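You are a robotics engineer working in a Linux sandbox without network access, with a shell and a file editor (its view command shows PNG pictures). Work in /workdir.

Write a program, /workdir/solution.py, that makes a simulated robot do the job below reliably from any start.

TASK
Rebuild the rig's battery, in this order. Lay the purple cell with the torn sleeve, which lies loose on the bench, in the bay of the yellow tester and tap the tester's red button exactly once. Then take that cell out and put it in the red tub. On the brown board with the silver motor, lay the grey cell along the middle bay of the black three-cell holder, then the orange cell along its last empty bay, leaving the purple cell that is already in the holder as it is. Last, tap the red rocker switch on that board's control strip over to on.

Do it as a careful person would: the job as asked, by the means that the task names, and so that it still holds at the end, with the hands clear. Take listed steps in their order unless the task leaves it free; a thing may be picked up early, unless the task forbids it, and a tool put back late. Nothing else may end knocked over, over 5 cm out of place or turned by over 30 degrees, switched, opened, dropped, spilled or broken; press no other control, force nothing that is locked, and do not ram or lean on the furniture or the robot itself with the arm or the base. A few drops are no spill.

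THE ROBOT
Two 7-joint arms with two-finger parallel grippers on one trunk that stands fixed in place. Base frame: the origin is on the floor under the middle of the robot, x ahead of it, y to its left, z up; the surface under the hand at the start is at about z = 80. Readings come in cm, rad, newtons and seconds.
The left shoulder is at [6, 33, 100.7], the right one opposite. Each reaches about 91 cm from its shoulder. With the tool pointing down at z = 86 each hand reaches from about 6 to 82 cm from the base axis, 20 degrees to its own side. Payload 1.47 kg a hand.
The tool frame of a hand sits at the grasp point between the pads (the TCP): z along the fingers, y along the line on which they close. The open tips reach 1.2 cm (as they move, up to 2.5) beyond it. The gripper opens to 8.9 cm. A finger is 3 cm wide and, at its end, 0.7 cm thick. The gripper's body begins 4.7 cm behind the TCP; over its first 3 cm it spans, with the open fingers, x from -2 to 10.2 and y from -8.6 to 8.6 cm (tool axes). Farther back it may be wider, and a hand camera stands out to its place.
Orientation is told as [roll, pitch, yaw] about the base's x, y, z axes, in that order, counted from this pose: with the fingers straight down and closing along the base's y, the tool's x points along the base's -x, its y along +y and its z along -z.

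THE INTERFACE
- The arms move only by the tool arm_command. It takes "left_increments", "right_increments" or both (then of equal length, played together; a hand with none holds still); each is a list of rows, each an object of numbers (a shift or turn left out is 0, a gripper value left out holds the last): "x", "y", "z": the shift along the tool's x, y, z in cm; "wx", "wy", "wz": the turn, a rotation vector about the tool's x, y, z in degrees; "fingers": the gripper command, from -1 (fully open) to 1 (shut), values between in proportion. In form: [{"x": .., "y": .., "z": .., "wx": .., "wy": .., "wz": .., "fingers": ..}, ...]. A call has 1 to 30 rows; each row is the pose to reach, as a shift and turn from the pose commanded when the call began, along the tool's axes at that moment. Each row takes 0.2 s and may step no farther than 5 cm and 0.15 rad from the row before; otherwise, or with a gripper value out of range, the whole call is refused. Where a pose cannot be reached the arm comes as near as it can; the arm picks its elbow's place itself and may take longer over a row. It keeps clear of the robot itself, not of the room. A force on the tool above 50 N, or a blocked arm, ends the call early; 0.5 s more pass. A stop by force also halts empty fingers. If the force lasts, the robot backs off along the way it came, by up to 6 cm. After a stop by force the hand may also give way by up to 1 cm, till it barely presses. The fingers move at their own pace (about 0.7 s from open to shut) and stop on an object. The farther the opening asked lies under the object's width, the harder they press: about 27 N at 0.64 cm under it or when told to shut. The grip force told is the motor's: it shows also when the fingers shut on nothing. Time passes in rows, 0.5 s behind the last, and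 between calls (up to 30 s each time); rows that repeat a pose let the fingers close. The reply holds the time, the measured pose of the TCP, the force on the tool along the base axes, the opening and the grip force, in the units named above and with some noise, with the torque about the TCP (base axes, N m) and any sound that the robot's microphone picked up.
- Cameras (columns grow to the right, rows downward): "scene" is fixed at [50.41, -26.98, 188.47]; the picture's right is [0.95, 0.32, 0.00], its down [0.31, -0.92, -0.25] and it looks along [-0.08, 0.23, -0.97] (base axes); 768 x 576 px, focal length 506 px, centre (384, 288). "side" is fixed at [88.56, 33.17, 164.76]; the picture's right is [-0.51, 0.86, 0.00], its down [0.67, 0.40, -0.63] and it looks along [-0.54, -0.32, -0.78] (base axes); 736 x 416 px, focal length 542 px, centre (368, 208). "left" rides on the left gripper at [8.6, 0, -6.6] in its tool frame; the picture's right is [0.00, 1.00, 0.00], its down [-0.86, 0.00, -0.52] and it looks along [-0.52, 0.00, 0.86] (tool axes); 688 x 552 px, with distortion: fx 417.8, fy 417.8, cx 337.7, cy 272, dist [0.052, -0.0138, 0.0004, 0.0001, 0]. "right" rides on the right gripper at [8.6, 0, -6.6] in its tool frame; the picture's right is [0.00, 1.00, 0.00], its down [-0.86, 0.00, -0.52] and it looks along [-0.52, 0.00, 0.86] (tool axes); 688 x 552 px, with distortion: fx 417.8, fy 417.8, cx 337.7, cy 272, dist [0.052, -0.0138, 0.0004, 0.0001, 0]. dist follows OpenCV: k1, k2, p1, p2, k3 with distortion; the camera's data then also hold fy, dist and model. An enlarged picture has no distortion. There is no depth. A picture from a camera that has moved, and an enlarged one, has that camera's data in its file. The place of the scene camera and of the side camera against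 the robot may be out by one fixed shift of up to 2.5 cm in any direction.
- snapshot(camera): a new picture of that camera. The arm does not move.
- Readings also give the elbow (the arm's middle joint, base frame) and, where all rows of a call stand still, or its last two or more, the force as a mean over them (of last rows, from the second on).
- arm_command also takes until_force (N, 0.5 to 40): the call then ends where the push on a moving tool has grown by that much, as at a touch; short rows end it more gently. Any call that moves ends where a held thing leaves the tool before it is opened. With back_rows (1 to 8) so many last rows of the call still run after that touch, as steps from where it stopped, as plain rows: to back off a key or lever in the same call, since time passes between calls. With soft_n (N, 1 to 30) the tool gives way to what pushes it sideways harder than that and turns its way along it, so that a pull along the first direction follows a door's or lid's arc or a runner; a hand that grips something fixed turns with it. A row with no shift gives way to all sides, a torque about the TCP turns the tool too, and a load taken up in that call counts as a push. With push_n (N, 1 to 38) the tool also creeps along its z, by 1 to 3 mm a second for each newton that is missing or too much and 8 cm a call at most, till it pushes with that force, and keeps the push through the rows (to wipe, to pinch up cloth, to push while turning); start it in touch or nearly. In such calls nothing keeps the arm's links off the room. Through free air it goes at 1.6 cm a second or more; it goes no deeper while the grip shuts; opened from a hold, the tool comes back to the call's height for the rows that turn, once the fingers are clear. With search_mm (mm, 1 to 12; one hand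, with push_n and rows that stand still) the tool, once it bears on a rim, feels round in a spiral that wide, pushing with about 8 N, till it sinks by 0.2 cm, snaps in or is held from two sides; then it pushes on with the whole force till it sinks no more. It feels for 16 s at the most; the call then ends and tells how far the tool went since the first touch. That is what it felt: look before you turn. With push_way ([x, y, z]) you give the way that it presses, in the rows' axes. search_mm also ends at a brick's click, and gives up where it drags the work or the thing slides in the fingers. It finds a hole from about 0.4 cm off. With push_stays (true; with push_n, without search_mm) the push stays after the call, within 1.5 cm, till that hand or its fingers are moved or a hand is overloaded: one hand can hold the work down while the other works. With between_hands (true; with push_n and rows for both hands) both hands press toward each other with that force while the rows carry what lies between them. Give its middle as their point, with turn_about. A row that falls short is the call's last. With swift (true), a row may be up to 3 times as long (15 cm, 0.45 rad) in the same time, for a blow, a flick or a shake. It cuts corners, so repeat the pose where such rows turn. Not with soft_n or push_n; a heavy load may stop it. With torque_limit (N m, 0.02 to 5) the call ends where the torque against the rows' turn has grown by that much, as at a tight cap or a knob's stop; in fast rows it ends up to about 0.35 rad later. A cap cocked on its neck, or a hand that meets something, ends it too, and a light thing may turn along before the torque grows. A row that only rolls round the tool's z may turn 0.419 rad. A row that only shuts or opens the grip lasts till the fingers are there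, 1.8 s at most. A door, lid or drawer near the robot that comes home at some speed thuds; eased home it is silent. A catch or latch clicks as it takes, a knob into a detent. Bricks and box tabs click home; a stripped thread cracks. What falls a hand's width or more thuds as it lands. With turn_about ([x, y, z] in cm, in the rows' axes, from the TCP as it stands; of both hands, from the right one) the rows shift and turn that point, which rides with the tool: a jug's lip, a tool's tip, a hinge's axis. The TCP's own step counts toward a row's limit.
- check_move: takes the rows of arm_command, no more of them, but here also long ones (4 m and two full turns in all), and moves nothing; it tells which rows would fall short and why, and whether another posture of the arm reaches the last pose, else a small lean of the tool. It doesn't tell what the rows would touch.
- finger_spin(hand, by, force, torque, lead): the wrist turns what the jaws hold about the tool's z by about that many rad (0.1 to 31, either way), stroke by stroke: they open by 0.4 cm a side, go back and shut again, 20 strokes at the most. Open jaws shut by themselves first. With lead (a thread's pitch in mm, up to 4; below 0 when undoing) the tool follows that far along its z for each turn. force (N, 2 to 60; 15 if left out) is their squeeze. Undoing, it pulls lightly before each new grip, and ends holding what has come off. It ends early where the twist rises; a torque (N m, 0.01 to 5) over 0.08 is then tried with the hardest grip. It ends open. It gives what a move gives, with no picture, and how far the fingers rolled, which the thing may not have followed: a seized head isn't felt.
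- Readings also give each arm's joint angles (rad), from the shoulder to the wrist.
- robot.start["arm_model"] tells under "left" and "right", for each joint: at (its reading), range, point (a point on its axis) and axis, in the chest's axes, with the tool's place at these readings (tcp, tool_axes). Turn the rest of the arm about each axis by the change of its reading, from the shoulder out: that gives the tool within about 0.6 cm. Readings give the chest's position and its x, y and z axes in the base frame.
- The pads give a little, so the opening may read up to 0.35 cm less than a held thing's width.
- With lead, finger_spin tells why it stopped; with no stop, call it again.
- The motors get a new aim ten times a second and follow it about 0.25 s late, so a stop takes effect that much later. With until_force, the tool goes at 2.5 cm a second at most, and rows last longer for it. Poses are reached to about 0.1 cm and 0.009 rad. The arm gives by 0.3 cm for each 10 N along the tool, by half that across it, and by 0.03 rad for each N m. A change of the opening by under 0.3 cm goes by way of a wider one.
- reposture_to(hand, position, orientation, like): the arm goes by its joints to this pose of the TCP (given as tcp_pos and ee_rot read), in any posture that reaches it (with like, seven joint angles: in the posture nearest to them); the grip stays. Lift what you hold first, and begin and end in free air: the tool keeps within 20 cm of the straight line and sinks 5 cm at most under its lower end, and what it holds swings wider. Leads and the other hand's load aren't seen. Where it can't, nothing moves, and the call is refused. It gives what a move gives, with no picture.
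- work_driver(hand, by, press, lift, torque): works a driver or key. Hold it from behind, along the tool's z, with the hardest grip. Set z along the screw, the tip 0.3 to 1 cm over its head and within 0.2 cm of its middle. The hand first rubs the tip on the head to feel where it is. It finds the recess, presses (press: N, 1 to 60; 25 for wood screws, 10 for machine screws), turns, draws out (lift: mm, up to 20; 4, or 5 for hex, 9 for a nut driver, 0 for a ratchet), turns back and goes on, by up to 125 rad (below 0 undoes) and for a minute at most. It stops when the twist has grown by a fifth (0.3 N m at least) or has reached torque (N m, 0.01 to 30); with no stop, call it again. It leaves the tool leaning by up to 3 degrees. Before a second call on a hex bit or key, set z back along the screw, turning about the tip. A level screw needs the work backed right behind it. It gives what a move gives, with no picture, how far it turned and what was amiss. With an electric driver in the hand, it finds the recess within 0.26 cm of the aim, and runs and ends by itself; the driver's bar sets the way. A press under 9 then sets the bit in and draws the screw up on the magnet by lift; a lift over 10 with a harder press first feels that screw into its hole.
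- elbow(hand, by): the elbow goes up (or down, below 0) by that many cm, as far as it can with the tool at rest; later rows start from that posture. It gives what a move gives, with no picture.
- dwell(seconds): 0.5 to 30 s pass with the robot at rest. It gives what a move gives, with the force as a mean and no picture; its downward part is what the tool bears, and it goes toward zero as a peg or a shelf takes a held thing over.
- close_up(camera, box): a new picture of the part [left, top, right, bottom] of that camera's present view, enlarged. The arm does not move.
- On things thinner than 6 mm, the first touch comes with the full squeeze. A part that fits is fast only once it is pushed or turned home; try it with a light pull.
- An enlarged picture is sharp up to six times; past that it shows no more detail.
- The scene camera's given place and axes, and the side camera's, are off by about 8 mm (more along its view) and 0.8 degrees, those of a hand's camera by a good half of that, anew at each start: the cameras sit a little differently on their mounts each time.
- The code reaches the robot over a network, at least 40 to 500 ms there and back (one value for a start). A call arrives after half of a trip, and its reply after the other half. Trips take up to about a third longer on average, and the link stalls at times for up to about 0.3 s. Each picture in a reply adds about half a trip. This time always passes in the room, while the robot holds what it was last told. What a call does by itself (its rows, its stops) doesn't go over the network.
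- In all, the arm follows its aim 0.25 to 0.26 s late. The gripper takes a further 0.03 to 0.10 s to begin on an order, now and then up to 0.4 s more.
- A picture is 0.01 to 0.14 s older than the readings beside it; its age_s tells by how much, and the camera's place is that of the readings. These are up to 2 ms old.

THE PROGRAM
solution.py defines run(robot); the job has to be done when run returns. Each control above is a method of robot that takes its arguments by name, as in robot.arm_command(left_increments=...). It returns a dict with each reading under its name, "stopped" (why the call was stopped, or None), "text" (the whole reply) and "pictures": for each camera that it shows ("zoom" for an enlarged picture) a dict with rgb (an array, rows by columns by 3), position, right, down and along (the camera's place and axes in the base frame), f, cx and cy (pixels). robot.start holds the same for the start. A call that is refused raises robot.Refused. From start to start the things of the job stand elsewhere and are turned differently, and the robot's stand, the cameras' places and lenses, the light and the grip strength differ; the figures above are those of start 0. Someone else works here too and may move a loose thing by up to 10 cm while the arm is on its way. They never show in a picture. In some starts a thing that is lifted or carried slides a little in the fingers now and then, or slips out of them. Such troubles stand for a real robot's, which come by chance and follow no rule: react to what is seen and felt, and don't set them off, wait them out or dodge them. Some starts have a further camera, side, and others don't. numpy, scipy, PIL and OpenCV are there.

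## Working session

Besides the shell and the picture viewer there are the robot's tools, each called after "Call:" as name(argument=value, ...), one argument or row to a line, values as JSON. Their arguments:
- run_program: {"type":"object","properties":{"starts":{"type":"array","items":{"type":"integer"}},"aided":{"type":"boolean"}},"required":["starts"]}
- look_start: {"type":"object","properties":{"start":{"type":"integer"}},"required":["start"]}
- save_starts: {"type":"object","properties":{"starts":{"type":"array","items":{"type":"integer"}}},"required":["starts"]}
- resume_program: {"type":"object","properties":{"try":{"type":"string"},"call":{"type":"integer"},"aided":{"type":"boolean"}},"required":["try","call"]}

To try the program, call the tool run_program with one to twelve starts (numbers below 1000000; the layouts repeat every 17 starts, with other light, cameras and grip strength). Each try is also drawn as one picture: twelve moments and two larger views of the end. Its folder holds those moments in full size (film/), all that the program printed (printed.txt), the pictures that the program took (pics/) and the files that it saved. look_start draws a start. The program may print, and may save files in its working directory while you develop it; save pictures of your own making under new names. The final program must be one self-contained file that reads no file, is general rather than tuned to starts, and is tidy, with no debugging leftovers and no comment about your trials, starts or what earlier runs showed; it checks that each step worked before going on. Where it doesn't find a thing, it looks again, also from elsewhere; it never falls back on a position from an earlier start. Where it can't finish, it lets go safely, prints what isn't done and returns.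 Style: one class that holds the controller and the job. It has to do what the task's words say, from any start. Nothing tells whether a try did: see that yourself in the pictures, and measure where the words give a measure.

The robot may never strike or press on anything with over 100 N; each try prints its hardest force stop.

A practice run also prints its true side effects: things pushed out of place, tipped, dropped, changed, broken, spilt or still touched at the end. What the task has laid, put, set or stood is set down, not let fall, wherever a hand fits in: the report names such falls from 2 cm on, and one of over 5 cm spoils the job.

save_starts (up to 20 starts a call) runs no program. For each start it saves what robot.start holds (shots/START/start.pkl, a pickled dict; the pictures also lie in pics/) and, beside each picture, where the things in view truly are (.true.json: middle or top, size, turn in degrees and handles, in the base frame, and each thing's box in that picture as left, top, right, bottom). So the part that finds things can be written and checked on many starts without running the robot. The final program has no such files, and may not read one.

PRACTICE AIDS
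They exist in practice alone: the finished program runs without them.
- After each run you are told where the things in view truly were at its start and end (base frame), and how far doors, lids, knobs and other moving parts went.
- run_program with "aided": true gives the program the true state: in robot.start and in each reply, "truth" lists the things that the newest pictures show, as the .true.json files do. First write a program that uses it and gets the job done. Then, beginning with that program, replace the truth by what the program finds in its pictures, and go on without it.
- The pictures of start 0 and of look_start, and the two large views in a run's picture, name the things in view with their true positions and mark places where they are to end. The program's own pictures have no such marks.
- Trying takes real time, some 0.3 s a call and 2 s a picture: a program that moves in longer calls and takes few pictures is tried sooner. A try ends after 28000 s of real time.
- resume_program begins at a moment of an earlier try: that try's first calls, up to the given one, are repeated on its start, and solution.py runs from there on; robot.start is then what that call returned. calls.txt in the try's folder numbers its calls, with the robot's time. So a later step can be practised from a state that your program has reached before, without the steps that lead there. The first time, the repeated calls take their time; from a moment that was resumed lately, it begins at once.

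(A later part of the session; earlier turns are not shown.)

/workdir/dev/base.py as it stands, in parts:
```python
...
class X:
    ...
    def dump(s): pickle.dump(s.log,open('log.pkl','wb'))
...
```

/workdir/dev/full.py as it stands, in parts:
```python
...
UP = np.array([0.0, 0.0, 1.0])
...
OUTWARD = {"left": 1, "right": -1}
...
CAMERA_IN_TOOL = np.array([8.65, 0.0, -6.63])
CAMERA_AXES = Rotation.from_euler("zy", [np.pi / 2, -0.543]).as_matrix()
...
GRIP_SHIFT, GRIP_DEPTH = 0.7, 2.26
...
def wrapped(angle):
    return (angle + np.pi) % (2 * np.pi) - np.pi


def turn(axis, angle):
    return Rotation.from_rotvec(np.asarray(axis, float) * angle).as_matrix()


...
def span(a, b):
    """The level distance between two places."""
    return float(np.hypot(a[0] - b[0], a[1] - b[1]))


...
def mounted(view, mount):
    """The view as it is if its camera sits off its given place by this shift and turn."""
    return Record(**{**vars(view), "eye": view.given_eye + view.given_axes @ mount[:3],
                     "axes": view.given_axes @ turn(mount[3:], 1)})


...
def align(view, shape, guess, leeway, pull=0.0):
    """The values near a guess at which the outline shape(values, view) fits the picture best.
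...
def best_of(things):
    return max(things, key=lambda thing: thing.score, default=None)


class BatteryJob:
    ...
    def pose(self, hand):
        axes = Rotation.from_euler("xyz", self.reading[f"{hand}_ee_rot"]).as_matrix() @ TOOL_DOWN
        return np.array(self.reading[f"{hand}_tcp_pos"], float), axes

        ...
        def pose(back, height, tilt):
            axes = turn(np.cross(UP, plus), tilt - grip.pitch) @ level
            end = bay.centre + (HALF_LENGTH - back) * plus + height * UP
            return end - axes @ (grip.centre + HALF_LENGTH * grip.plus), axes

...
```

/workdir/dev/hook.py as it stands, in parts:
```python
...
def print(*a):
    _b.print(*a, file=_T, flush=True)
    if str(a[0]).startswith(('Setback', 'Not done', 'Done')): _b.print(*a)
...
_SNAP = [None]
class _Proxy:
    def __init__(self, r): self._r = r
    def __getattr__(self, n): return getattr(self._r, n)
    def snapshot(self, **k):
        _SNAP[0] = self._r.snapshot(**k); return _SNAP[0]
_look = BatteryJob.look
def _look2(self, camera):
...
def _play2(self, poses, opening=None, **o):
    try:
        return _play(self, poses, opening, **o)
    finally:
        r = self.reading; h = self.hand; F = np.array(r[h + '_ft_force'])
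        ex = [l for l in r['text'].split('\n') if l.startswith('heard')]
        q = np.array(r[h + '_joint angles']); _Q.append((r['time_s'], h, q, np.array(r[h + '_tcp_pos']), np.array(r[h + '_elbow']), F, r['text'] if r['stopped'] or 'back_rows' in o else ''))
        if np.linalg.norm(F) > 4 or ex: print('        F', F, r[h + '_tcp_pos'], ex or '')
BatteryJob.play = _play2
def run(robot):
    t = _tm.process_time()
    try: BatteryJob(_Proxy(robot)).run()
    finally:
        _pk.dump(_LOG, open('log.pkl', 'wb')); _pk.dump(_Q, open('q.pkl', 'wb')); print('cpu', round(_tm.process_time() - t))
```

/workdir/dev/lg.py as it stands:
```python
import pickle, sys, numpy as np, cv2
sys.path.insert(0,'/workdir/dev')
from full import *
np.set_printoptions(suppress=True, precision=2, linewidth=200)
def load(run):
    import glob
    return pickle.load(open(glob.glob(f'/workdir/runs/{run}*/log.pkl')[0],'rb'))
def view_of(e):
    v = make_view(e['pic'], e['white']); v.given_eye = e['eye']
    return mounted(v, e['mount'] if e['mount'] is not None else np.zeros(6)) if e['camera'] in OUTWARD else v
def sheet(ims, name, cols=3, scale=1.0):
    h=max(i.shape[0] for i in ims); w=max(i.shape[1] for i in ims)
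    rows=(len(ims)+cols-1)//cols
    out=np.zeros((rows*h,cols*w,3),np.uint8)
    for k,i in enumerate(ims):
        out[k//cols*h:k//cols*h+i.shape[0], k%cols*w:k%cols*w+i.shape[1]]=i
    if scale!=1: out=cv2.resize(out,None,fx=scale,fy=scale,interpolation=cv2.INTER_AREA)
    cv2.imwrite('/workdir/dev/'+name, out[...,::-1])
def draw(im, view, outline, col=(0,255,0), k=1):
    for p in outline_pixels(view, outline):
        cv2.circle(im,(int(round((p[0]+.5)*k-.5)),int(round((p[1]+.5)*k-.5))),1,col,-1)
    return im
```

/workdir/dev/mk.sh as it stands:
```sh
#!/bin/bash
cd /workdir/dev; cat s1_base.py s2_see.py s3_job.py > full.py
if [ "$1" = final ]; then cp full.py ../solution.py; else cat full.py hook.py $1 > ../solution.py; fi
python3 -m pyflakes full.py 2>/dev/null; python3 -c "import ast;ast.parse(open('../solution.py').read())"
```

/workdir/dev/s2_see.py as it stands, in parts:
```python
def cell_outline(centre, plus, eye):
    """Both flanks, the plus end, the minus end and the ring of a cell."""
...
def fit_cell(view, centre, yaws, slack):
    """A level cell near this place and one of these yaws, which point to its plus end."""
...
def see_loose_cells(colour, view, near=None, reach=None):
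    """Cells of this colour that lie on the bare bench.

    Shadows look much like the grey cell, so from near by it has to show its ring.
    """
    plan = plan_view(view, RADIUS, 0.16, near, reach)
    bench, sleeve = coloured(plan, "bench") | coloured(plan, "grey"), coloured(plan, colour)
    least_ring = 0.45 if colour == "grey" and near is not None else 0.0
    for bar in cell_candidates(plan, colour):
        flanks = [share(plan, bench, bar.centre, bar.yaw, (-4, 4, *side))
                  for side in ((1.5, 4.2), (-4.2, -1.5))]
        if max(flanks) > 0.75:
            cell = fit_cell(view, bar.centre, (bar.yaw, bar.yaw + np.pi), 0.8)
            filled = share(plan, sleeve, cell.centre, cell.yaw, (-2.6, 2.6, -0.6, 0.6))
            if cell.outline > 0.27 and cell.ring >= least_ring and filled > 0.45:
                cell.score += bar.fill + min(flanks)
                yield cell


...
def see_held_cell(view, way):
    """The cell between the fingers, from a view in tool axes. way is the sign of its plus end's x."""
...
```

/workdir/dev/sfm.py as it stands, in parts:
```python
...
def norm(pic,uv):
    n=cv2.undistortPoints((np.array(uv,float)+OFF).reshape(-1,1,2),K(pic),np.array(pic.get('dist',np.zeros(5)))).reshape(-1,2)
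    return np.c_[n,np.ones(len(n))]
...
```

```bash
cd /workdir/dev && cat > h6.py <<'E'
from lg import *
import glob
NM={'purple cell':'lithium cell with the torn sleeve','grey cell':'grey lithium cell','orange cell':'orange lithium cell'}
rows=[]
for run in sorted(glob.glob('/workdir/runs/0*')):
    r=run.split('/')[-1]
    if int(r[:3])<19 or not glob.glob(run+'/log.pkl'): continue
    for i,e in enumerate(load(r)):
        if e['held'] and e['camera'] in OUTWARD and e['pose'][0][2]<89 and e['mount'] is not None and 'tub' not in e['known'] or (e['held'] and e['held'][0]!='purple cell'):
            way=e['held'][1]
            t=e['truth'].get(NM[e['held'][0]])
            g=(np.array(t['centre'])-e['pose'][0])@e['pose'][1] if t else np.array([way*.7,0,2.26])
            v=view_of(e)
            vt=mounted(Record(**{**vars(v),'given_eye':CAMERA_IN_TOOL,'given_axes':CAMERA_AXES}),e['mount'])
            f3=see_held_cell(vt,way)
            def shape(values, view): return cell_outline(np.array([values[0],0,GRIP_DEPTH]),np.array([way,0,0.]),view.eye)
            v1,p1=align(vt,shape,[way*.7],[1.2])
            print(r,i,e['camera'][0],e['held'],'T' if t else '-',g[[0,2]],'| 3dof',f3.centre[[0,2]]-g[[0,2]],round(np.degrees(f3.pitch),1),round(f3.score,2),'| 1dof',round(v1[0]-g[0],2),round(p1.mean(),2),p1)
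            rows.append((way,f3.centre[0]-g[0],f3.centre[2]-g[2],f3.pitch,v1[0]-g[0],f3.score-p1.mean(),g[0]-way*.7,g[2]-2.26))
R=np.array(rows)
for w in (1,-1): print(w,R[R[:,0]==w].mean(0),R[R[:,0]==w].std(0))
E
python3 h6.py | cut -c1-170
```

```text
019_start1 15 r ('purple cell', 1) T [0.85 2.3 ] | 3dof [ 0.03 -0.09] 0.5 0.6 | 1dof 0.0 0.55 [0.53 0.54 0.57 0.45 0.68]
019_start1 17 r ('purple cell', 1) T [0.85 2.26] | 3dof [ 0.03 -0.05] 0.5 0.6 | 1dof 0.0 0.56 [0.53 0.55 0.57 0.44 0.69]
019_start1 27 l ('grey cell', 1) T [0.82 2.19] | 3dof [0.03 0.02] 0.2 0.59 | 1dof 0.01 0.57 [0.37 0.51 0.81 0.29 0.87]
019_start1 30 l ('orange cell', -1) T [-0.81  2.34] | 3dof [ 0.12 -0.02] -0.4 0.56 | 1dof 0.18 0.55 [0.52 0.42 0.64 0.74 0.43]
019_start2 96 l ('purple cell', 1) T [0.68 2.24] | 3dof [ 0.02 -0.13] -0.7 0.57 | 1dof -0.13 0.54 [0.47 0.51 0.44 0.67 0.6 ]
019_start2 106 l ('grey cell', 1) T [0.76 2.22] | 3dof [-0.02 -0.02] -1.3 0.53 | 1dof -0.1 0.45 [0.47 0.44 0.63 0.17 0.55]
019_start2 109 l ('orange cell', 1) T [0.71 2.37] | 3dof [ 0.07 -0.13] 0.0 0.59 | 1dof 0.05 0.59 [0.57 0.42 0.6  0.65 0.7 ]
019_start3 15 r ('purple cell', 1) T [0.76 2.36] | 3dof [-0.03 -0.12] 0.2 0.66 | 1dof -0.03 0.66 [0.54 0.64 0.66 0.65 0.78]
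019_start3 17 r ('purple cell', 1) T [0.77 2.26] | 3dof [-0.05 -0.  ] 0.3 0.67 | 1dof -0.05 0.66 [0.53 0.63 0.71 0.65 0.79]
019_start3 19 r ('purple cell', 1) T [0.69 2.28] | 3dof [ 0.04 -0.03] 0.3 0.66 | 1dof 0.03 0.65 [0.54 0.61 0.69 0.65 0.79]
019_start3 29 l ('grey cell', -1) T [-0.86  2.32] | 3dof [0.13 0.02] -1.5 0.56 | 1dof 0.18 0.52 [0.36 0.47 0.62 0.54 0.58]
019_start3 32 l ('orange cell', -1) T [-0.69  2.26] | 3dof [0.09 0.01] -1.3 0.58 | 1dof 0.08 0.52 [0.46 0.53 0.61 0.62 0.39]
019_start4 15 r ('purple cell', 1) T [0.73 2.19] | 3dof [-0.1   0.11] 1.3 0.57 | 1dof -0.01 0.49 [0.35 0.58 0.45 0.38 0.68]
019_start4 17 r ('purple cell', 1) T [0.68 2.29] | 3dof [-0.04  0.07] 1.3 0.58 | 1dof 0.08 0.55 [0.31 0.59 0.54 0.57 0.72]
019_start4 19 r ('purple cell', 1) T [0.76 2.29] | 3dof [-0.12  0.07] 1.3 0.58 | 1dof 0.0 0.54 [0.3  0.6  0.52 0.58 0.71]
019_start4 21 r ('purple cell', 1) T [0.64 2.31] | 3dof [-0.02  0.03] 1.3 0.58 | 1dof 0.09 0.53 [0.29 0.59 0.55 0.5  0.73]
019_start4 23 r ('purple cell', 1) T [0.67 2.34] | 3dof [-0.05  0.02] 1.0 0.58 | 1dof 0.06 0.56 [0.29 0.61 0.53 0.63 0.74]
019_start4 25 r ('purple cell', 1) T [0.67 2.25] | 3dof [-0.08  0.1 ] 1.3 0.58 | 1dof 0.05 0.53 [0.29 0.59 0.56 0.49 0.72]
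019_start4 27 r ('purple cell', 1) T [0.68 2.26] | 3dof [-0.04  0.1 ] 1.3 0.56 | 1dof 0.08 0.53 [0.26 0.58 0.58 0.55 0.69]
019_start4 29 r ('purple cell', 1) T [0.72 2.31] | 3dof [-0.08  0.05] 1.6 0.58 | 1dof 0.05 0.53 [0.28 0.6  0.59 0.44 0.72]
019_start6 15 l ('purple cell', -1) T [-0.79  2.25] | 3dof [0.09 0.01] -1.3 0.53 | 1dof -0.02 0.47 [0.5  0.45 0.78 0.31 0.28]
019_start6 25 l ('grey cell', 1) T [0.84 2.28] | 3dof [-0.01 -0.13] 0.5 0.58 | 1dof -0.05 0.55 [0.45 0.55 0.73 0.22 0.82]
019_start6 28 l ('orange cell', 1) T [0.72 2.25] | 3dof [ 0.   -0.05] 0.5 0.57 | 1dof -0.03 0.52 [0.38 0.4  0.61 0.42 0.79]
020_start10 16 l ('purple cell', -1) T [-0.85  2.25] | 3dof [0.1  0.04] -1.3 0.55 | 1dof 0.07 0.52 [0.43 0.56 0.81 0.43 0.37]
020_start10 25 l ('grey cell', 1) T [0.81 2.35] | 3dof [ 0.04 -0.13] 0.0 0.58 | 1dof 0.01 0.56 [0.47 0.49 0.8  0.29 0.75]
020_start10 28 l ('orange cell', -1) T [-0.66  2.26] | 3dof [0.06 0.  ] -0.7 0.61 | 1dof 0.05 0.58 [0.53 0.54 0.65 0.73 0.47]
020_start11 16 l ('purple cell', 1) T [0.66 2.13] | 3dof [ 0.04 -0.01] 0.7 0.61 | 1dof -0.03 0.51 [0.43 0.53 0.61 0.23 0.76]
020_start11 25 l ('grey cell', 1) T [0.65 2.09] | 3dof [0.01 0.11] -1.3 0.57 | 1dof -0.08 0.5 [0.45 0.43 0.56 0.25 0.82]
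020_start11 28 l ('orange cell', -1) T [-0.87  2.25] | 3dof [ 0.05 -0.  ] -0.7 0.63 | 1dof -0.0 0.56 [0.6  0.5  0.65 0.47 0.58]
020_start12 16 l ('purple cell', -1) T [-0.8   2.31] | 3dof [-0.02  0.05] -1.2 0.58 | 1dof 0.06 0.56 [0.44 0.5  0.8  0.63 0.43]
020_start12 25 l ('grey cell', 1) T [0.61 2.18] | 3dof [0.05 0.  ] 0.7 0.64 | 1dof 0.02 0.59 [0.53 0.5  0.81 0.22 0.89]
020_start12 28 l ('orange cell', -1) T [-0.79  2.24] | 3dof [0.01 0.1 ] -1.3 0.65 | 1dof 0.08 0.63 [0.52 0.58 0.71 0.77 0.56]
020_start7 16 l ('purple cell', 1) T [0.76 2.32] | 3dof [ 0.03 -0.09] 0.0 0.58 | 1dof 0.0 0.57 [0.46 0.44 0.61 0.62 0.73]
020_start7 25 l ('grey cell', 1) T [0.75 2.35] | 3dof [ 0.08 -0.09] 0.7 0.59 | 1dof 0.1 0.58 [0.45 0.49 0.81 0.28 0.85]
020_start7 28 l ('orange cell', -1) T [-0.76  1.93] | 3dof [-0.12  0.21] -2.6 0.57 | 1dof -0.45 0.47 [0.55 0.48 0.54 0.33 0.47]
020_start8 16 l ('purple cell', 1) T [0.69 2.18] | 3dof [-0.07  0.11] 1.3 0.57 | 1dof -0.03 0.51 [0.43 0.56 0.46 0.44 0.66]
020_start8 25 l ('grey cell', 1) T [0.72 2.28] | 3dof [ 0.06 -0.08] 0.7 0.61 | 1dof 0.05 0.55 [0.41 0.54 0.75 0.24 0.81]
020_start8 28 l ('orange cell', -1) T [-0.73  2.14] | 3dof [-0.02  0.09] -2.2 0.6 | 1dof -0.18 0.57 [0.62 0.5  0.64 0.61 0.47]
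020_start9 16 l ('purple cell', 1) T [0.8 2.2] | 3dof [-0.25  0.13] 2.6 0.45 | 1dof -0.09 0.37 [0.28 0.23 0.53 0.19 0.62]
020_start9 25 r ('grey cell', -1) T [-0.84  2.3 ] | 3dof [ 0.08 -0.05] -0.3 0.52 | 1dof 0.05 0.51 [0.41 0.4  0.66 0.53 0.54]
020_start9 28 l ('orange cell', 1) T [0.63 2.3 ] | 3dof [-0.05  0.  ] 1.3 0.51 | 1dof 0.02 0.48 [0.43 0.27 0.58 0.42 0.68]
021_start13 16 l ('purple cell', 1) T [0.69 2.26] | 3dof [ 0.07 -0.04] 0.7 0.6 | 1dof 0.07 0.53 [0.48 0.47 0.66 0.29 0.75]
021_start13 25 l ('grey cell', 1) T [0.69 2.4 ] | 3dof [ 0.17 -0.13] 0.4 0.6 | 1dof 0.18 0.6 [0.46 0.46 0.81 0.41 0.86]
021_start13 28 l ('orange cell', 1) T [0.69 2.29] | 3dof [ 0.07 -0.07] 0.0 0.61 | 1dof 0.05 0.6 [0.45 0.37 0.73 0.6  0.83]
021_start14 16 r ('purple cell', -1) T [-0.76  2.07] | 3dof [0.02 0.13] -2.5 0.5 | 1dof -0.2 0.47 [0.5  0.44 0.71 0.42 0.29]
021_start14 25 l ('grey cell', 1) T [0.58 2.31] | 3dof [ 0.08 -0.02] 0.3 0.63 | 1dof 0.1 0.62 [0.48 0.52 0.81 0.46 0.85]
021_start14 28 l ('orange cell', -1) T [-0.73  2.32] | 3dof [ 0.11 -0.04] -0.3 0.63 | 1dof 0.11 0.62 [0.53 0.57 0.72 0.76 0.54]
021_start15 17 r ('purple cell', 1) T [0.73 2.29] | 3dof [ 0.05 -0.09] 0.0 0.57 | 1dof 0.01 0.51 [0.27 0.48 0.6  0.5  0.71]
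021_start15 27 l ('grey cell', 1) T [0.66 2.27] | 3dof [ 0.13 -0.09] 0.3 0.57 | 1dof 0.09 0.51 [0.38 0.51 0.75 0.17 0.77]
021_start15 30 l ('orange cell', -1) T [-0.74  2.16] | 3dof [0.12 0.1 ] -1.3 0.59 | 1dof 0.04 0.53 [0.56 0.45 0.67 0.49 0.49]
021_start16 16 r ('purple cell', 1) T [0.76 2.25] | 3dof [ 0.09 -0.14] -0.2 0.48 | 1dof -0.05 0.4 [0.27 0.39 0.41 0.43 0.5 ]
021_start16 25 l ('grey cell', 1) T [0.74 2.22] | 3dof [ 0.05 -0.07] 0.0 0.61 | 1dof -0.02 0.53 [0.51 0.53 0.63 0.2  0.8 ]
021_start16 28 l ('orange cell', -1) T [-0.74  2.22] | 3dof [ 0.1  -0.01] -0.3 0.62 | 1dof -0.03 0.55 [0.55 0.57 0.68 0.44 0.51]
021_start4 16 r ('purple cell', 1) T [0.68 2.34] | 3dof [-0.07  0.  ] 1.6 0.57 | 1dof 0.06 0.5 [0.28 0.59 0.6  0.35 0.66]
021_start4 25 l ('grey cell', 1) T [0.79 2.25] | 3dof [-0.02 -0.06] -0.0 0.59 | 1dof -0.06 0.56 [0.45 0.55 0.79 0.22 0.81]
021_start4 28 l ('orange cell', 1) T [0.78 2.25] | 3dof [-0.07 -0.01] 0.1 0.61 | 1dof -0.08 0.61 [0.53 0.45 0.62 0.65 0.79]
021_start5 16 l ('purple cell', -1) T [-0.64  2.31] | 3dof [ 0.03 -0.1 ] -2.0 0.51 | 1dof -0.16 0.49 [0.46 0.5  0.76 0.47 0.27]
021_start5 25 l ('grey cell', 1) T [0.69 2.29] | 3dof [ 0.05 -0.05] -2.1 0.57 | 1dof -0.04 0.49 [0.49 0.49 0.56 0.13 0.78]
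021_start5 28 l ('orange cell', 1) T [0.66 2.24] | 3dof [ 0.05 -0.14] 0.1 0.59 | 1dof -0.06 0.49 [0.49 0.41 0.49 0.29 0.79]
022_start1003 16 l ('purple cell', -1) - [-0.7   2.26] | 3dof [-0.01  0.14] 1.6 0.53 | 1dof 0.3 0.46 [0.41 0.54 0.77 0.2  0.39]
022_start1003 25 l ('grey cell', 1) - [0.7  2.26] | 3dof [-0.03 -0.07] 0.3 0.57 | 1dof -0.07 0.55 [0.43 0.48 0.75 0.3  0.8 ]
022_start1003 28 l ('orange cell', -1) - [-0.7   2.26] | 3dof [ 0.01 -0.02] -0.5 0.57 | 1dof -0.04 0.53 [0.54 0.46 0.67 0.58 0.4 ]
022_start2058 16 r ('purple cell', 1) - [0.7  2.26] | 3dof [ 0.04 -0.01] 0.1 0.64 | 1dof 0.04 0.63 [0.49 0.58 0.68 0.69 0.74]
022_start2058 25 l ('grey cell', 1) - [0.7  2.26] | 3dof [ 0.06 -0.01] 0.8 0.56 | 1dof 0.09 0.51 [0.28 0.51 0.81 0.2  0.78]
022_start2058 28 l ('orange cell', -1) - [-0.7   2.26] | 3dof [-0.05  0.11] -1.0 0.61 | 1dof -1.03 0.51 [0.54 0.46 0.56 0.31 0.65]
022_start3113 16 l ('purple cell', 1) - [0.7  2.26] | 3dof [ 0.05 -0.18] 0.5 0.6 | 1dof -0.05 0.46 [0.45 0.41 0.52 0.21 0.69]
022_start3113 25 l ('grey cell', 1) - [0.7  2.26] | 3dof [0.13 0.04] -0.7 0.58 | 1dof 0.13 0.54 [0.32 0.48 0.83 0.24 0.82]
022_start3113 28 l ('orange cell', 1) - [0.7  2.26] | 3dof [-0.21 -0.14] 4.3 0.54 | 1dof -0.13 0.44 [0.47 0.29 0.53 0.21 0.68]
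022_start40168 16 r ('purple cell', -1) - [-0.7   2.26] | 3dof [ 0.08 -0.06] -0.0 0.49 | 1dof 0.0 0.46 [0.36 0.4  0.67 0.46 0.38]
022_start40168 25 l ('grey cell', 1) - [0.7  2.26] | 3dof [0.04 0.03] -1.0 0.61 | 1dof 0.03 0.58 [0.46 0.61 0.78 0.22 0.84]
022_start40168 28 l ('orange cell', -1) - [-0.7   2.26] | 3dof [-0.03 -0.03] -1.6 0.58 | 1dof -0.17 0.54 [0.53 0.54 0.6  0.57 0.46]
022_start51223 16 l ('purple cell', 1) - [0.7  2.26] | 3dof [ 0.09 -0.03] 0.3 0.59 | 1dof 0.07 0.57 [0.48 0.52 0.59 0.55 0.71]
022_start51223 25 l ('grey cell', 1) - [0.7  2.26] | 3dof [ 0.   -0.06] 0.7 0.56 | 1dof -0.02 0.53 [0.38 0.53 0.78 0.15 0.83]
022_start51223 28 l ('orange cell', 1) - [0.7  2.26] | 3dof [-0.04 -0.09] 0.7 0.61 | 1dof -0.07 0.55 [0.43 0.47 0.69 0.38 0.8 ]
022_start602278 16 l ('purple cell', 1) - [0.7  2.26] | 3dof [ 0.09 -0.06] 0.3 0.6 | 1dof 0.06 0.56 [0.41 0.5  0.68 0.49 0.74]
022_start602278 25 l ('grey cell', 1) - [0.7  2.26] | 3dof [ 0.11 -0.06] 0.3 0.56 | 1dof 0.09 0.55 [0.37 0.46 0.81 0.28 0.83]
022_start602278 28 l ('orange cell', 1) - [0.7  2.26] | 3dof [ 0.06 -0.03] 0.3 0.62 | 1dof 0.04 0.61 [0.55 0.43 0.69 0.6  0.77]
022_start713333 16 l ('purple cell', 1) - [0.7  2.26] | 3dof [-0.02  0.01] 1.7 0.59 | 1dof 0.06 0.52 [0.51 0.58 0.57 0.22 0.7 ]
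022_start713333 25 l ('grey cell', 1) - [0.7  2.26] | 3dof [ 0.13 -0.11] 0.7 0.63 | 1dof 0.09 0.56 [0.45 0.6  0.79 0.18 0.8 ]
022_start713333 28 l ('orange cell', 1) - [0.7  2.26] | 3dof [ 0.09 -0.02] 0.5 0.62 | 1dof 0.09 0.6 [0.46 0.46 0.7  0.61 0.78]
022_start824388 16 l ('purple cell', 1) - [0.7  2.26] | 3dof [ 0.04 -0.09] 0.0 0.54 | 1dof -0.02 0.51 [0.41 0.39 0.59 0.58 0.56]
022_start824388 25 l ('grey cell', 1) - [0.7  2.26] | 3dof [0.24 0.1 ] 4.9 0.54 | 1dof 0.49 0.35 [0.43 0.22 0.13 0.14 0.82]
022_start824388 28 l ('orange cell', -1) - [-0.7   2.26] | 3dof [ 0.06 -0.17] 0.2 0.58 | 1dof -0.19 0.51 [0.46 0.38 0.64 0.55 0.53]
1 [ 1.    0.02 -0.03  0.01  0.02  0.05  0.01  0.01] [0.   0.08 0.08 0.02 0.09 0.04 0.05 0.05]
-1 [-1.    0.04  0.02 -0.02 -0.06  0.04 -0.05 -0.02] [0.   0.06 0.08 0.02 0.26 0.03 0.06 0.09]
```

```bash
cd /workdir/dev && cat > t3.py <<'E'
from lg import *
for r,i,n in (('020_start7',28,'orange lithium cell'),('020_start8',28,'orange lithium cell'),('021_start14',16,'lithium cell with the torn sleeve'),('020_start11',25,'grey lithium cell'),('020_start10',28,'orange lithium cell')):
    e=load(r)[i]; print(r,e['truth'][n],e['pose'][0], e['pic']['position'],e['pic'].get('age_s'), (np.array(e['pic']['position'])-e['pose'][0])@e['pose'][1])
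E
python3 t3.py; grep -A22 "home_in orange" ../runs/020_start7/trace.txt | cut -c1-150; sed -n '/^1[12][0-9] /p' ../runs/020_start7/calls.txt | cut -c1-200 | head -40
```

```text
020_start7 {'name': 'orange lithium cell', 'centre': [65.9, 3.8, 86.1], 'size': [6.5, 1.8, 1.8], 'yaw': 92.0, 'tilt': 18, 'foot_top_z': [84.9, 87.2]} [65.62  3.03 88.01] [64.75 -5.69 94.54] 0.041 [ 8.69  0.06 -6.62]
020_start8 {'name': 'orange lithium cell', 'centre': [61.0, 3.8, 85.8], 'size': [6.5, 1.8, 1.8], 'yaw': 93.0, 'tilt': 11, 'foot_top_z': [84.7, 86.9]} [60.62  3.05 87.9 ] [59.91 -5.58 94.41] 0.035 [ 8.58 -0.02 -6.61]
021_start14 {'name': 'lithium cell with the torn sleeve', 'centre': [49.1, -10.3, 86.0], 'size': [6.5, 1.8, 1.8], 'yaw': 90.0, 'tilt': 5, 'foot_top_z': [84.9, 87.0]} [ 49.08 -11.05  88.07] [ 49.11 -19.59  94.83] 0.035 [ 8.57 -0.08 -6.73]
020_start11 {'name': 'grey lithium cell', 'centre': [61.0, 2.3, 85.8], 'size': [6.5, 1.8, 1.8], 'yaw': -87.0, 'tilt': 15, 'foot_top_z': [84.7, 87.0]} [60.66  2.92 87.87] [59.83 -5.84 94.31] 0.025 [ 8.68  0.07 -6.61]
020_start10 {'name': 'orange lithium cell', 'centre': [61.0, 3.7, 85.8], 'size': [6.5, 1.8, 1.8], 'yaw': 92.0, 'tilt': 10, 'foot_top_z': [84.8, 86.9]} [60.62  3.02 88.02] [59.67 -5.67 94.48] 0.029 [ 8.63  0.08 -6.6 ]
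[291s #28 l] home_in orange cell 3.20 -> {centre=[35.8  28.48 80.92] yaw=65.21 outline=0.59 ring=0.68 score=2.84}
[296s #28 l] touch 3.20 3.00 -> 82.50
[308s #29 l] home_in holder -> {centre=[71.6   2.81 81.4 ] yaw=92.95 outline=0.65 ring=0.77 score=2.56}
      see_held_cell {centre=[-0.89  0.    2.15] pitch=-2.62 score=0.57 parts=[0.52 0.5  0.56 0.75 0.53]}
[308s #29 l] measure_grip  -> {centre=[-0.89  0.    2.15] pitch=-2.62 score=0.57 parts=[0.52 0.5  0.56 0.75 0.53]}
        F [-2.3  0.5  9. ] [67.43, 1.87, 84.48] 
[327s #29 l] touch 3.40 9.00 -> 85.44
[328s #29 l] press 0.00 -> 0.93
[332s #29 l] touch 3.40 9.00 -> 85.74
[333s #29 l] press -1.50 -> 1.23
[337s #29 l] touch 3.40 9.00 -> 85.19
        F [-0.5  0.9 11.6] [67.07, 4.14, 85.09] 
        F [-4.3  7.1 17.4] [67.27, 4.09, 85.03] 
[342s #29 l] press 1.50 -> 0.68
        F [-2.   0.1  6. ] [67.31, 0.64, 84.54] 
[357s #29 l] straighten  -> None
[362s #29 l] touch 3.40 9.00 -> 84.47
[363s #29 l] press -1.50 -> -0.04
[367s #29 l] touch 3.40 9.00 -> 84.49
[368s #29 l] press 0.00 -> -0.02
[372s #30 l] look_down_on rocker -> {centre=[58.81 24.94 82.55] yaw=180.00 score=1.00}
[380s #31 l] home_in rocker 0.00 -> {centre=[58.79 24.98 82.55] yaw=180.00 score=0.95}
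      lamp_is_lit False
110 255.9 s arm_command
111 257.6 s arm_command
112 258.7 s arm_command
113 261.6 s arm_command
114 262.7 s arm_command
115 263.8 s arm_command
116 267.0 s arm_command
117 268.3 s arm_command
118 269.8 s arm_command
119 272.8 s arm_command
120 274.1 s arm_command
121 275.2 s arm_command
122 278.4 s arm_command
123 279.6 s arm_command
124 288.2 s arm_command
125 288.4 s snapshot
126 291.1 s arm_command
127 291.2 s snapshot
128 293.2 s arm_command
129 296.0 s arm_command
```

```bash
cd /workdir/dev && python3 - <<'E'
s=open('hook.py').read()
s=s.replace('''        if np.linalg.norm(F) > 4 or ex: print('        F', F, r[h + '_tcp_pos'], ex or '')''','''        if np.linalg.norm(F) > 4 or ex: print('        F', F, r[h + '_tcp_pos'], ex or '')
        T = r.get('truth') or []
        T = T['things'] if isinstance(T, dict) else T
        p, ax = self.pose(h)
        near = [t for t in T if 'lithium' in t['name'] and 'centre' in t and np.linalg.norm(np.array(t['centre']) - p) < 9]
        _b.print(f"c{_N[0]} {r['time_s']:.1f}s {h[0]} tcp {p} gap {r[h + '_finger_gap']:.2f} F {F}", *[f"| {t['name'][:6]} {t['centre']} yaw {t['yaw']} z {t['foot_top_z']} tool {(np.array(t['centre']) - p) @ ax}" for t in near if t['name'][:6] != 'purple'], file=_T2, flush=True)''')
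s=s.replace('''class _Proxy:
    def __init__(self, r): self._r = r
    def __getattr__(self, n): return getattr(self._r, n)
    def snapshot(self, **k):
        _SNAP[0] = self._r.snapshot(**k); return _SNAP[0]
''','''_T2 = open('cells.txt', 'w')
_N = [0]; _REPLIES = []; REPLAY = None
class _Proxy:
    def __init__(self, r):
        self._r = r; self._old = []; self.start = r.start; self.Refused = r.Refused
        if REPLAY:
            old = _pk.load(open(f'/workdir/runs/{REPLAY[0]}/replies.pkl', 'rb'))
            self.start = old[0]; self._old = old[1:REPLAY[1] + 1]
        _REPLIES.append(self.start)
    def __getattr__(self, n):
        def call(**k):
            _N[0] += 1
            r = self._old.pop(0) if self._old else getattr(self._r, n)(**k)
            _REPLIES.append(r)
            if n == 'snapshot': _SNAP[0] = r
            return r
        return call
''')
s=s.replace("_pk.dump(_Q, open('q.pkl', 'wb'));","_pk.dump(_Q, open('q.pkl', 'wb')); _pk.dump(_REPLIES, open('replies.pkl', 'wb'));")
open('hook.py','w').write(s)
s=open('s2_see.py').read()
s=s.replace('''            cell = fit_cell(view, bar.centre, (bar.yaw, bar.yaw + np.pi), 0.8)
''','''            yaws = [bar.yaw + flip + off for flip in (0, np.pi) for off in spread]
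            cell = fit_cell(view, bar.centre, yaws, 0.8)
''')
s=s.replace('''    least_ring = 0.45 if colour == "grey" and near is not None else 0.0
''','''    least_ring = 0.45 if colour == "grey" and near is not None else 0.0
    spread = (0.0,) if near is None else (-0.25, 0.0, 0.25)
''')
open('s2_see.py','w').write(s)
E
./mk.sh; df -h /workdir | tail -1; du -sh ../runs
cat > h7.py <<'E'
# near views of loose cells vs truth
from lg import *
import glob,time
NM={'purple':'lithium cell with the torn sleeve','grey':'grey lithium cell','orange':'orange lithium cell'}
rows=[];t0=time.time()
for run in sorted(glob.glob('/workdir/runs/0*')):
    r=run.split('/')[-1]
    if int(r[:3])<19 or not glob.glob(run+'/log.pkl') or r=='019_start2': continue
    for i,e in enumerate(load(r)):
        if e['held'] or e['camera'] not in OUTWARD or e['mount'] is None or e['pose'][0][2]>101: continue
        for col,n in NM.items():
            t=e['truth'].get(n)
            if not t or t['centre'][2]>81.0 or span(t['centre'],e['pose'][0])>6: continue
            v=view_of(e)
            c=best_of(see_loose_cells(col,v,np.array(t['centre'])+[.3,.3,0],14))
            if c is None: print(r,i,col,'NONE'); continue
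            d=(c.centre-t['centre'])@turn(UP,np.radians(t['yaw'])); dy=np.degrees(wrapped(c.yaw-np.radians(t['yaw'])))
            rows.append((e['pose'][0][2]>95,d[0],d[1],dy,c.outline,c.ring))
            if abs(d[:2]).max()>0.18 or abs(dy)>2.5: print(r,i,col,round(e['pose'][0][2]),d,round(dy,1),c)
R=np.array(rows)
for k in (0,1): print(k,(R[:,0]==k).sum(),R[R[:,0]==k].mean(0),R[R[:,0]==k].std(0),R[R[:,0]==k].min(0))
print(time.time()-t0)
E
python3 h7.py
```

```text
/dev/vda        252G  4.0G   78G   5% /
2.3G	../runs
019_start3 27 grey 100 [-0.01  0.17  0.02] -4.1 namespace(centre=array([33.23, -6.6 , 80.92]), yaw=np.float64(1.4289969389957466), outline=np.float64(0.4351096108206548), ring=np.float64(0.7744329988956451), score=np.float64(2.468449847143517))
019_start3 28 grey 90 [-0.04  0.14  0.02] -3.6 namespace(centre=array([33.25, -6.63, 80.92]), yaw=np.float64(1.4381397961386044), outline=np.float64(0.409618669829797), ring=np.float64(0.6765112688764929), score=np.float64(2.1376031190497535))
020_start7 23 grey 100 [ 0.05 -0.32  0.02] 4.6 namespace(centre=array([28.65, -6.31, 80.92]), yaw=np.float64(0.8129118369108834), outline=np.float64(0.309877245966345), ring=np.float64(0.692791323363781), score=np.float64(2.3108004190772773))
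020_start9 23 grey 100 [-0.04  0.48  0.02] 0.0 namespace(centre=array([32.89,  9.68, 80.92]), yaw=np.float64(-0.26179938779914913), outline=np.float64(0.35480478146346284), ring=np.float64(0.5187108378857375), score=np.float64(2.576190042691305))
0 53 [ 0.   -0.02  0.01  0.13  0.49  0.75] [0.   0.03 0.04 0.73 0.07 0.08] [ 0.   -0.1  -0.08 -3.6   0.33  0.51]
1 50 [ 1.   -0.04  0.01  0.1   0.53  0.7 ] [0.   0.04 0.09 1.02 0.08 0.12] [ 1.   -0.14 -0.32 -4.12  0.31  0.4 ]
55.81985783576965
```

Call:
run_program(
  starts=[7,40168],
  aided=true,
)

```text
start 7: the program ran to its end; ended at 343 s after 157 calls; force stops 0; side effects: none; picture: runs/023_start7/film.png
truly, at the start (base frame, cm): lithium cell with the torn sleeve middle [37.6, 4.3, 80.9], turned -79.0 degrees; tester bay top [48.0, -11.8, 81.3], turned -90.0 degrees; test button middle [44.1, -14.9, 82.3], slid to -0.0 (shut 0.0, open 0.2); spent cell tub middle [39.6, -43.8, 82.0], turned -117.0 degrees; grey lithium cell middle [28.4, -6.1, 80.9], turned 42.0 degrees; centre holder bay top [69.6, 2.2, 80.4], turned -88.0 degrees; orange lithium cell middle [35.8, 28.5, 80.9], turned 65.0 degrees; front holder bay top [67.6, 2.6, 80.4], turned -88.0 degrees; load switch middle [58.8, 25.0, 82.4], turned to -12.0 degrees (shut -12.0, open 12.0); tester bay spring middle [48.0, -15.2, 82.2], slid to -0.16 (shut -0.2, open 0.1); cell tester middle [45.4, -12.0, 81.5], turned -90.0 degrees; fibreboard mounting pad middle [59.0, -21.5, 80.3], turned -98.0 degrees; speed dial middle [58.8, 15.5, 82.9], turned to 0.0 degrees (shut 0.0, open 240.0); fan test button middle [58.8, 9.8, 82.5], slid to -0.0 (shut 0.0, open 0.2); charge switch middle [58.8, 20.5, 82.4], turned to -12.0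 degrees (shut -12.0, open 12.0); front holder bay spring middle [67.7, -0.8, 81.4], slid to -0.16 (shut -0.2, open 0.1)
truly, at the end (base frame, cm): lithium cell with the torn sleeve middle [39.6, -43.4, 81.1], turned 63.0 degrees; tester bay top [47.9, -12.1, 81.3], turned -91.0 degrees; test button middle [43.9, -15.2, 82.3], slid to -0.0 (shut 0.0, open 0.2); spent cell tub middle [39.6, -43.8, 82.0], turned -117.0 degrees; grey lithium cell middle [69.6, 2.4, 81.4], turned -88.0 degrees; centre holder bay top [69.6, 2.4, 80.4], turned -88.0 degrees; orange lithium cell middle [67.6, 2.8, 81.4], turned 92.0 degrees; front holder bay top [67.6, 2.8, 80.4], turned -88.0 degrees; load switch middle [58.8, 25.2, 82.4], turned to 12.0 degrees (shut -12.0, open 12.0); cap middle [41.5, -65.0, 92.9], turned -90.0 degrees; bottle of rinse water middle [41.5, -65.0, 86.8], turned -90.0 degrees; flux cleaning toothbrush middle [32.5, -70.0, 80.8], turned -82.0 degrees; fibreboard offcut middle [58.0, 40.0, 80.1], turned -20.0 degrees; lab beaker middle [43.0, -75.5, 84.7], turned -90.0 degrees; fibreboard offcut middle [65.0, 38.8, 80.1], turned 20.0 degrees; charge switch middle [58.8, 20.7, 82.4], turned to -12.0 degrees (shut -12.0, open 12.0)
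truly, parts that move: test button slides from 0 (shut) to 2 (open) mm: -0 at the start, -0 to -0 on the way, -0 at the end; load switch turns from -12 (shut) to 12 (open) degrees: -12 at the start, -12 to 12 on the way, 12 at the end; tester bay spring slides from -2 (shut) to 1 (open) mm: -1.6 at the start, -1.6 to 0.7 on the way, -1.6 at the end; speed dial turns from 0 (shut) to 240 (open) degrees: 0 at the start, 0 to 0 on the way, 0 at the end; fan test button slides from 0 (shut) to 2 (open) mm: -0 at the start, -0 to -0 on the way, -0 at the end; charge switch turns from -12 (shut) to 12 (open) degrees: -12 at the start, -12 to -12 on the way, -12 at the end; front holder bay spring slides from -2 (shut) to 1 (open) mm: -1.6 at the start, -1.6 to -0.1 on the way, -0.1 at the end; back holder bay spring slides from -2 (shut) to 1 (open) mm: -0.1 at the start, -0.2 to -0.1 on the way, -0.1 at the end
Done.

start 40168: the program ran to its end; ended at 338 s after 156 calls; force stops 0; side effects: none; picture: runs/023_start40168/film.png
truly, at the start (base frame, cm): lithium cell with the torn sleeve middle [28.0, 2.6, 80.9], turned -131.0 degrees; tester bay top [48.0, -11.8, 81.3], turned -90.0 degrees; test button middle [44.1, -14.9, 82.3], slid to -0.0 (shut 0.0, open 0.2); spent cell tub middle [32.2, -24.5, 82.0], turned 1.0 degrees; grey lithium cell middle [36.7, 26.8, 80.9], turned 63.0 degrees; centre holder bay top [69.6, 2.2, 80.4], turned -88.0 degrees; orange lithium cell middle [33.5, -4.4, 80.9], turned 91.0 degrees; front holder bay top [67.6, 2.6, 80.4], turned -88.0 degrees; load switch middle [58.8, 25.0, 82.4], turned to -12.0 degrees (shut -12.0, open 12.0); tester bay spring middle [48.0, -15.2, 82.2], slid to -0.16 (shut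 -0.2, open 0.1); cell tester middle [45.4, -12.0, 81.5], turned -90.0 degrees; charge switch middle [58.8, 20.5, 82.4], turned to -12.0 degrees (shut -12.0, open 12.0); speed dial middle [58.8, 15.5, 82.9], turned to 0.0 degrees (shut 0.0, open 240.0); fan test button middle [58.8, 9.8, 82.5], slid to -0.0 (shut 0.0, open 0.2); battery board middle [64.0, 13.5, 82.2], turned -90.0 degrees; red motor wire middle [65.7, 9.3, 83.8]
truly, at the end (base frame, cm): lithium cell with the torn sleeve middle [32.6, -24.3, 81.1], turned 0.0 degrees; tester bay top [48.1, -11.9, 81.3], turned -92.0 degrees; test button middle [44.1, -15.0, 82.3], slid to -0.0 (shut 0.0, open 0.2); spent cell tub middle [32.2, -24.5, 82.0], turned 1.0 degrees; grey lithium cell middle [69.6, 2.1, 81.4], turned -88.0 degrees; centre holder bay top [69.6, 2.1, 80.4], turned -88.0 degrees; orange lithium cell middle [67.6, 2.6, 81.4], turned 92.0 degrees; front holder bay top [67.6, 2.6, 80.4], turned -88.0 degrees; load switch middle [58.9, 24.9, 82.4], turned to 12.0 degrees (shut -12.0, open 12.0); cap middle [41.5, -65.0, 92.9], turned -90.0 degrees; bottle of rinse water middle [41.5, -65.0, 86.8], turned -90.0 degrees; fibreboard offcut middle [58.0, 40.0, 80.1], turned -20.0 degrees; flux cleaning toothbrush middle [32.5, -70.0, 80.8], turned -82.0 degrees; fibreboard offcut middle [65.0, 38.8, 80.1], turned 20.0 degrees; charge switch middle [58.8, 20.4, 82.4], turned to -12.0 degrees (shut -12.0, open 12.0); cell tester middle [45.5, -12.1, 81.5], turned -92.0 degrees
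truly, parts that move: test button slides from 0 (shut) to 2 (open) mm: -0 at the start, -0 to -0 on the way, -0 at the end; load switch turns from -12 (shut) to 12 (open) degrees: -12 at the start, -12 to 12 on the way, 12 at the end; tester bay spring slides from -2 (shut) to 1 (open) mm: -1.6 at the start, -1.6 to 1 on the way, -1.6 at the end; charge switch turns from -12 (shut) to 12 (open) degrees: -12 at the start, -12 to -12 on the way, -12 at the end; speed dial turns from 0 (shut) to 240 (open) degrees: 0 at the start, 0 to 0 on the way, 0 at the end; fan test button slides from 0 (shut) to 2 (open) mm: -0 at the start, -0 to -0 on the way, -0 at the end; front holder bay spring slides from -2 (shut) to 1 (open) mm: -1.6 at the start, -1.6 to -0.1 on the way, -0.1 at the end; back holder bay spring slides from -2 (shut) to 1 (open) mm: -0.1 at the start, -0.2 to -0.1 on the way, -0.1 at the end
Done.
```

```bash
cd /workdir/runs; tail -42 023_start7/cells.txt | head -34 | cut -c1-230; grep -E "press|held_cell" 023_start*/trace.txt | cut -c1-120
```

```text
c110 251.4s l tcp [69.07  3.09 86.36] gap 1.84 F [ 0.2  0.4 -1.5] | grey l [69.5, 2.8, 84.1] yaw -87.0 z [82.6, 85.6] tool [ 0.64 -0.01  2.23]
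c111 252.5s l tcp [69.23  2.78 86.44] gap 1.84 F [ 0.6 -0.2 -0.5] | grey l [69.6, 2.5, 84.2] yaw -88.0 z [82.7, 85.7] tool [0.62 0.02 2.2 ]
c112 253.6s l tcp [69.12  2.84 86.55] gap 1.84 F [ 0.3  0.1 -0.1] | grey l [69.5, 2.6, 84.3] yaw -87.0 z [82.8, 85.8] tool [0.58 0.03 2.22]
c113 255.7s l tcp [69.05  2.88 84.82] gap 1.84 F [ 0.5  0.3 -0.7] | grey l [69.5, 2.6, 82.6] yaw -88.0 z [81.0, 84.1] tool [ 0.64 -0.04  2.19]
c114 258.6s l tcp [69.15  2.75 84.33] gap 1.84 F [-2.2  1.5  8.5] | grey l [69.6, 2.1, 82.2] yaw -88.0 z [81.1, 83.2] tool [ 0.66 -0.02  2.17]
c115 260.1s l tcp [69.04  2.75 84.31] gap 1.84 F [ 0.  -1.8 -0.7] | grey l [69.5, 2.1, 82.1] yaw -88.0 z [81.1, 83.2] tool [ 0.65 -0.02  2.26]
c116 261.8s l tcp [69.06  2.8  84.43] gap 2.51 F [-0.7 -0.5  0.6] | grey l [69.5, 2.2, 82.2] yaw -88.0 z [81.2, 83.2] tool [0.62 0.01 2.27]
c117 263.3s l tcp [69.07  2.67 86.98] gap 2.51 F [ 0.3 -0.2  0.1] | grey l [69.5, 2.2, 82.2] yaw -88.0 z [81.2, 83.2] tool [0.5  0.5  4.77]
c118 265.0s l tcp [69.06  2.67 86.97] gap 0.81 F [0.9 0.7 0. ] | grey l [69.5, 2.2, 82.2] yaw -88.0 z [81.2, 83.2] tool [0.5  0.48 4.76]
c119 266.0s l tcp [68.93  2.07 86.83] gap 0.81 F [-0.3  0.4 -0.1] | grey l [69.5, 2.2, 82.2] yaw -88.0 z [81.2, 83.2] tool [-0.09  0.27  4.66]
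c120 268.9s l tcp [68.93  2.16 84.53] gap 0.81 F [ 1.6 -0.9  1. ] | grey l [69.6, 2.2, 81.4] yaw -88.0 z [80.4, 82.4] tool [-0.   -0.09  3.2 ]
c121 270.0s l tcp [68.87  2.03 86.93] gap 0.81 F [ 0.2 -0.3 -0.7] | grey l [69.6, 2.2, 81.4] yaw -88.0 z [80.4, 82.4] tool [-0.12  0.27  5.57]
c122 278.6s l tcp [35.9  28.19 99.96] gap 0.81 F [ 0.3  0.9 -0.1]
c124 281.9s l tcp [35.32 27.7  90.07] gap 3.25 F [0.3 0.6 0.1]
c126 284.1s l tcp [35.45 27.76 85.18] gap 3.25 F [-0.5 -0.4  0.9] | orange [35.8, 28.5, 80.9] yaw 65.0 z [80.0, 81.8] tool [-0.83 -0.02  4.28]
c127 287.0s l tcp [35.49 27.81 82.49] gap 3.25 F [0.  0.1 0.6] | orange [35.8, 28.5, 80.9] yaw 65.0 z [80.0, 81.8] tool [-0.76  0.01  1.59]
c128 288.1s l tcp [35.5  27.79 83.08] gap 3.25 F [ 0.2 -0.9 -0.2] | orange [35.8, 28.5, 80.9] yaw 65.0 z [80.0, 81.8] tool [-0.77  0.02  2.18]
c129 289.2s l tcp [35.54 27.77 83.22] gap 3.25 F [-0.4 -0.4  0.1] | orange [35.8, 28.5, 80.9] yaw 65.0 z [80.0, 81.8] tool [-0.77  0.08  2.32]
c130 290.9s l tcp [35.54 27.76 83.22] gap 1.84 F [0.9 0.8 0.4] | orange [35.9, 28.5, 80.9] yaw 65.0 z [80.0, 81.8] tool [-0.82 -0.01  2.32]
c131 292.6s l tcp [35.4  27.83 87.94] gap 1.84 F [0.6 0.6 0. ] | orange [35.7, 28.5, 85.6] yaw 66.0 z [84.7, 86.5] tool [-0.73  0.02  2.34]
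c132 296.1s l tcp [50.85  1.93 87.66] gap 1.84 F [-0.4  1.1 -0.3] | orange [51.2, 2.6, 85.3] yaw 66.0 z [84.4, 86.2] tool [-0.75 -0.03  2.36]
c133 298.3s l tcp [65.38  2.91 87.7 ] gap 1.78 F [-0.4  0.  -1.1] | grey l [69.6, 2.2, 81.4] yaw -88.0 z [80.4, 82.4] tool [ 0.89 -2.99  6.95] | orange [65.8, 3.7, 85.4] yaw 92.0 z [84.3, 86.4] tool [-0.77 -0.03  2.35]
c135 300.1s l tcp [67.1   1.81 86.52] gap 1.78 F [-0.9  0.   0. ] | grey l [69.6, 2.2, 81.4] yaw -88.0 z [80.4, 82.4] tool [-1.1  -1.6   5.37] | orange [67.5, 2.2, 84.1] yaw 92.0 z [82.6, 85.7] tool [-0.76 -0.    2.37]
c136 301.2s l tcp [67.26  1.84 86.68] gap 1.78 F [-0.7 -0.2 -0.5] | grey l [69.6, 2.2, 81.4] yaw -88.0 z [80.4, 82.4] tool [-1.11 -1.37  5.51] | orange [67.7, 2.2, 84.3] yaw 92.0 z [82.7, 85.8] tool [-0.72 -0.03  2.34]
c137 303.6s l tcp [67.24  1.91 84.94] gap 1.78 F [ 0.5 -1.   0.1] | grey l [69.6, 2.2, 81.4] yaw -88.0 z [80.4, 82.4] tool [-0.73 -1.72  3.83] | orange [67.6, 2.3, 82.5] yaw 92.0 z [81.0, 84.1] tool [-0.75  0.05  2.38]
c138 306.5s l tcp [67.28  1.92 84.5 ] gap 1.78 F [-2.9 -0.2  8.4] | grey l [69.6, 2.2, 81.4] yaw -88.0 z [80.4, 82.4] tool [-0.19 -1.73  3.47] | orange [67.7, 2.7, 82.2] yaw 92.0 z [81.2, 83.3] tool [-0.76 -0.02  2.34]
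c139 308.0s l tcp [67.32  2.08 84.57] gap 1.78 F [-2.3 -1.   1. ] | grey l [69.6, 2.4, 81.4] yaw -88.0 z [80.4, 82.4] tool [-0.22 -1.69  3.53] | orange [67.7, 2.9, 82.3] yaw 92.0 z [81.2, 83.3] tool [-0.79  0.    2.31]
c140 309.7s l tcp [67.37  2.09 84.67] gap 2.52 F [-0.4 -0.7 -0.5] | grey l [69.6, 2.4, 81.4] yaw -88.0 z [80.4, 82.4] tool [-0.21 -1.61  3.62] | orange [67.8, 2.9, 82.3] yaw 92.0 z [81.2, 83.3] tool [-0.78 -0.02  2.42]
c141 311.2s l tcp [67.28  2.01 87.22] gap 2.52 F [-0.5 -0.5  0.2] | grey l [69.6, 2.4, 81.4] yaw -88.0 z [80.4, 82.4] tool [-0.27 -1.24  6.15] | orange [67.8, 2.9, 82.3] yaw 92.0 z [81.2, 83.3] tool [-0.85  0.35  4.94]
c142 312.9s l tcp [67.29  2.02 87.22] gap 0.83 F [-0.3 -0.2  0.5] | grey l [69.6, 2.4, 81.4] yaw -88.0 z [80.4, 82.4] tool [-0.26 -1.23  6.15] | orange [67.8, 2.9, 82.3] yaw 92.0 z [81.2, 83.3] tool [-0.84  0.36  4.94]
c143 314.0s l tcp [66.95  2.65 87.  ] gap 0.83 F [ 0.5  0.1 -0.2] | grey l [69.6, 2.4, 81.4] yaw -88.0 z [80.4, 82.4] tool [ 0.38 -1.59  5.98] | orange [67.8, 2.9, 82.3] yaw 92.0 z [81.2, 83.3] tool [-0.19  0.    4.78]
c144 317.2s l tcp [67.05  2.59 84.49] gap 0.87 F [-0.5  0.6  1. ] | grey l [69.6, 2.4, 81.4] yaw -88.0 z [80.4, 82.4] tool [ 0.3  -1.95  3.49] | orange [67.6, 2.8, 81.4] yaw 92.0 z [80.4, 82.3] tool [-0.17  0.    3.14]
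c145 318.3s l tcp [67.07  2.66 86.93] gap 0.84 F [-0.2 -0.4 -0.9] | grey l [69.6, 2.4, 81.4] yaw -88.0 z [80.4, 82.4] tool [ 0.36 -1.48  5.89] | orange [67.6, 2.8, 81.4] yaw 92.0 z [80.4, 82.3] tool [-0.13  0.46  5.54]
c146 321.6s l tcp [58.54 22.36 99.91] gap 0.84 F [-0.4 -0.4 -0.7]
023_start40168/trace.txt:      see_held_cell {centre=[-0.74  0.    2.23] pitch=-0.39 score=0.52 parts=[0.4  0.44 0.77 0.
023_start40168/trace.txt:[136s #17 r] press 0.00 -> 0.03
023_start40168/trace.txt:      see_held_cell {centre=[0.74 0.   2.3 ] pitch=-1.47 score=0.59 parts=[0.47 0.59 0.8  0.29 
023_start40168/trace.txt:[249s #26 l] press 0.00 -> -0.01
023_start40168/trace.txt:      see_held_cell {centre=[-0.73  0.    2.25] pitch=-1.44 score=0.61 parts=[0.6  0.55 0.67 0.
023_start40168/trace.txt:[312s #29 l] press 0.00 -> 0.01
023_start7/trace.txt:      see_held_cell {centre=[0.76 0.   2.2 ] pitch=0.00 score=0.60 parts=[0.52 0.44 0.65 0.65 0.74]
023_start7/trace.txt:[138s #17 l] press 0.00 -> 0.03
023_start7/trace.txt:      see_held_cell {centre=[0.64 0.   2.13] pitch=0.65 score=0.62 parts=[0.48 0.45 0.78 0.52 0.87]
023_start7/trace.txt:[270s #28 l] press 0.00 -> 0.02
023_start7/trace.txt:      see_held_cell {centre=[-0.66  0.    2.3 ] pitch=-0.00 score=0.59 parts=[0.5  0.58 0.65 0.73 0
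023_start7/trace.txt:[318s #31 l] press 0.00 -> -0.02
```

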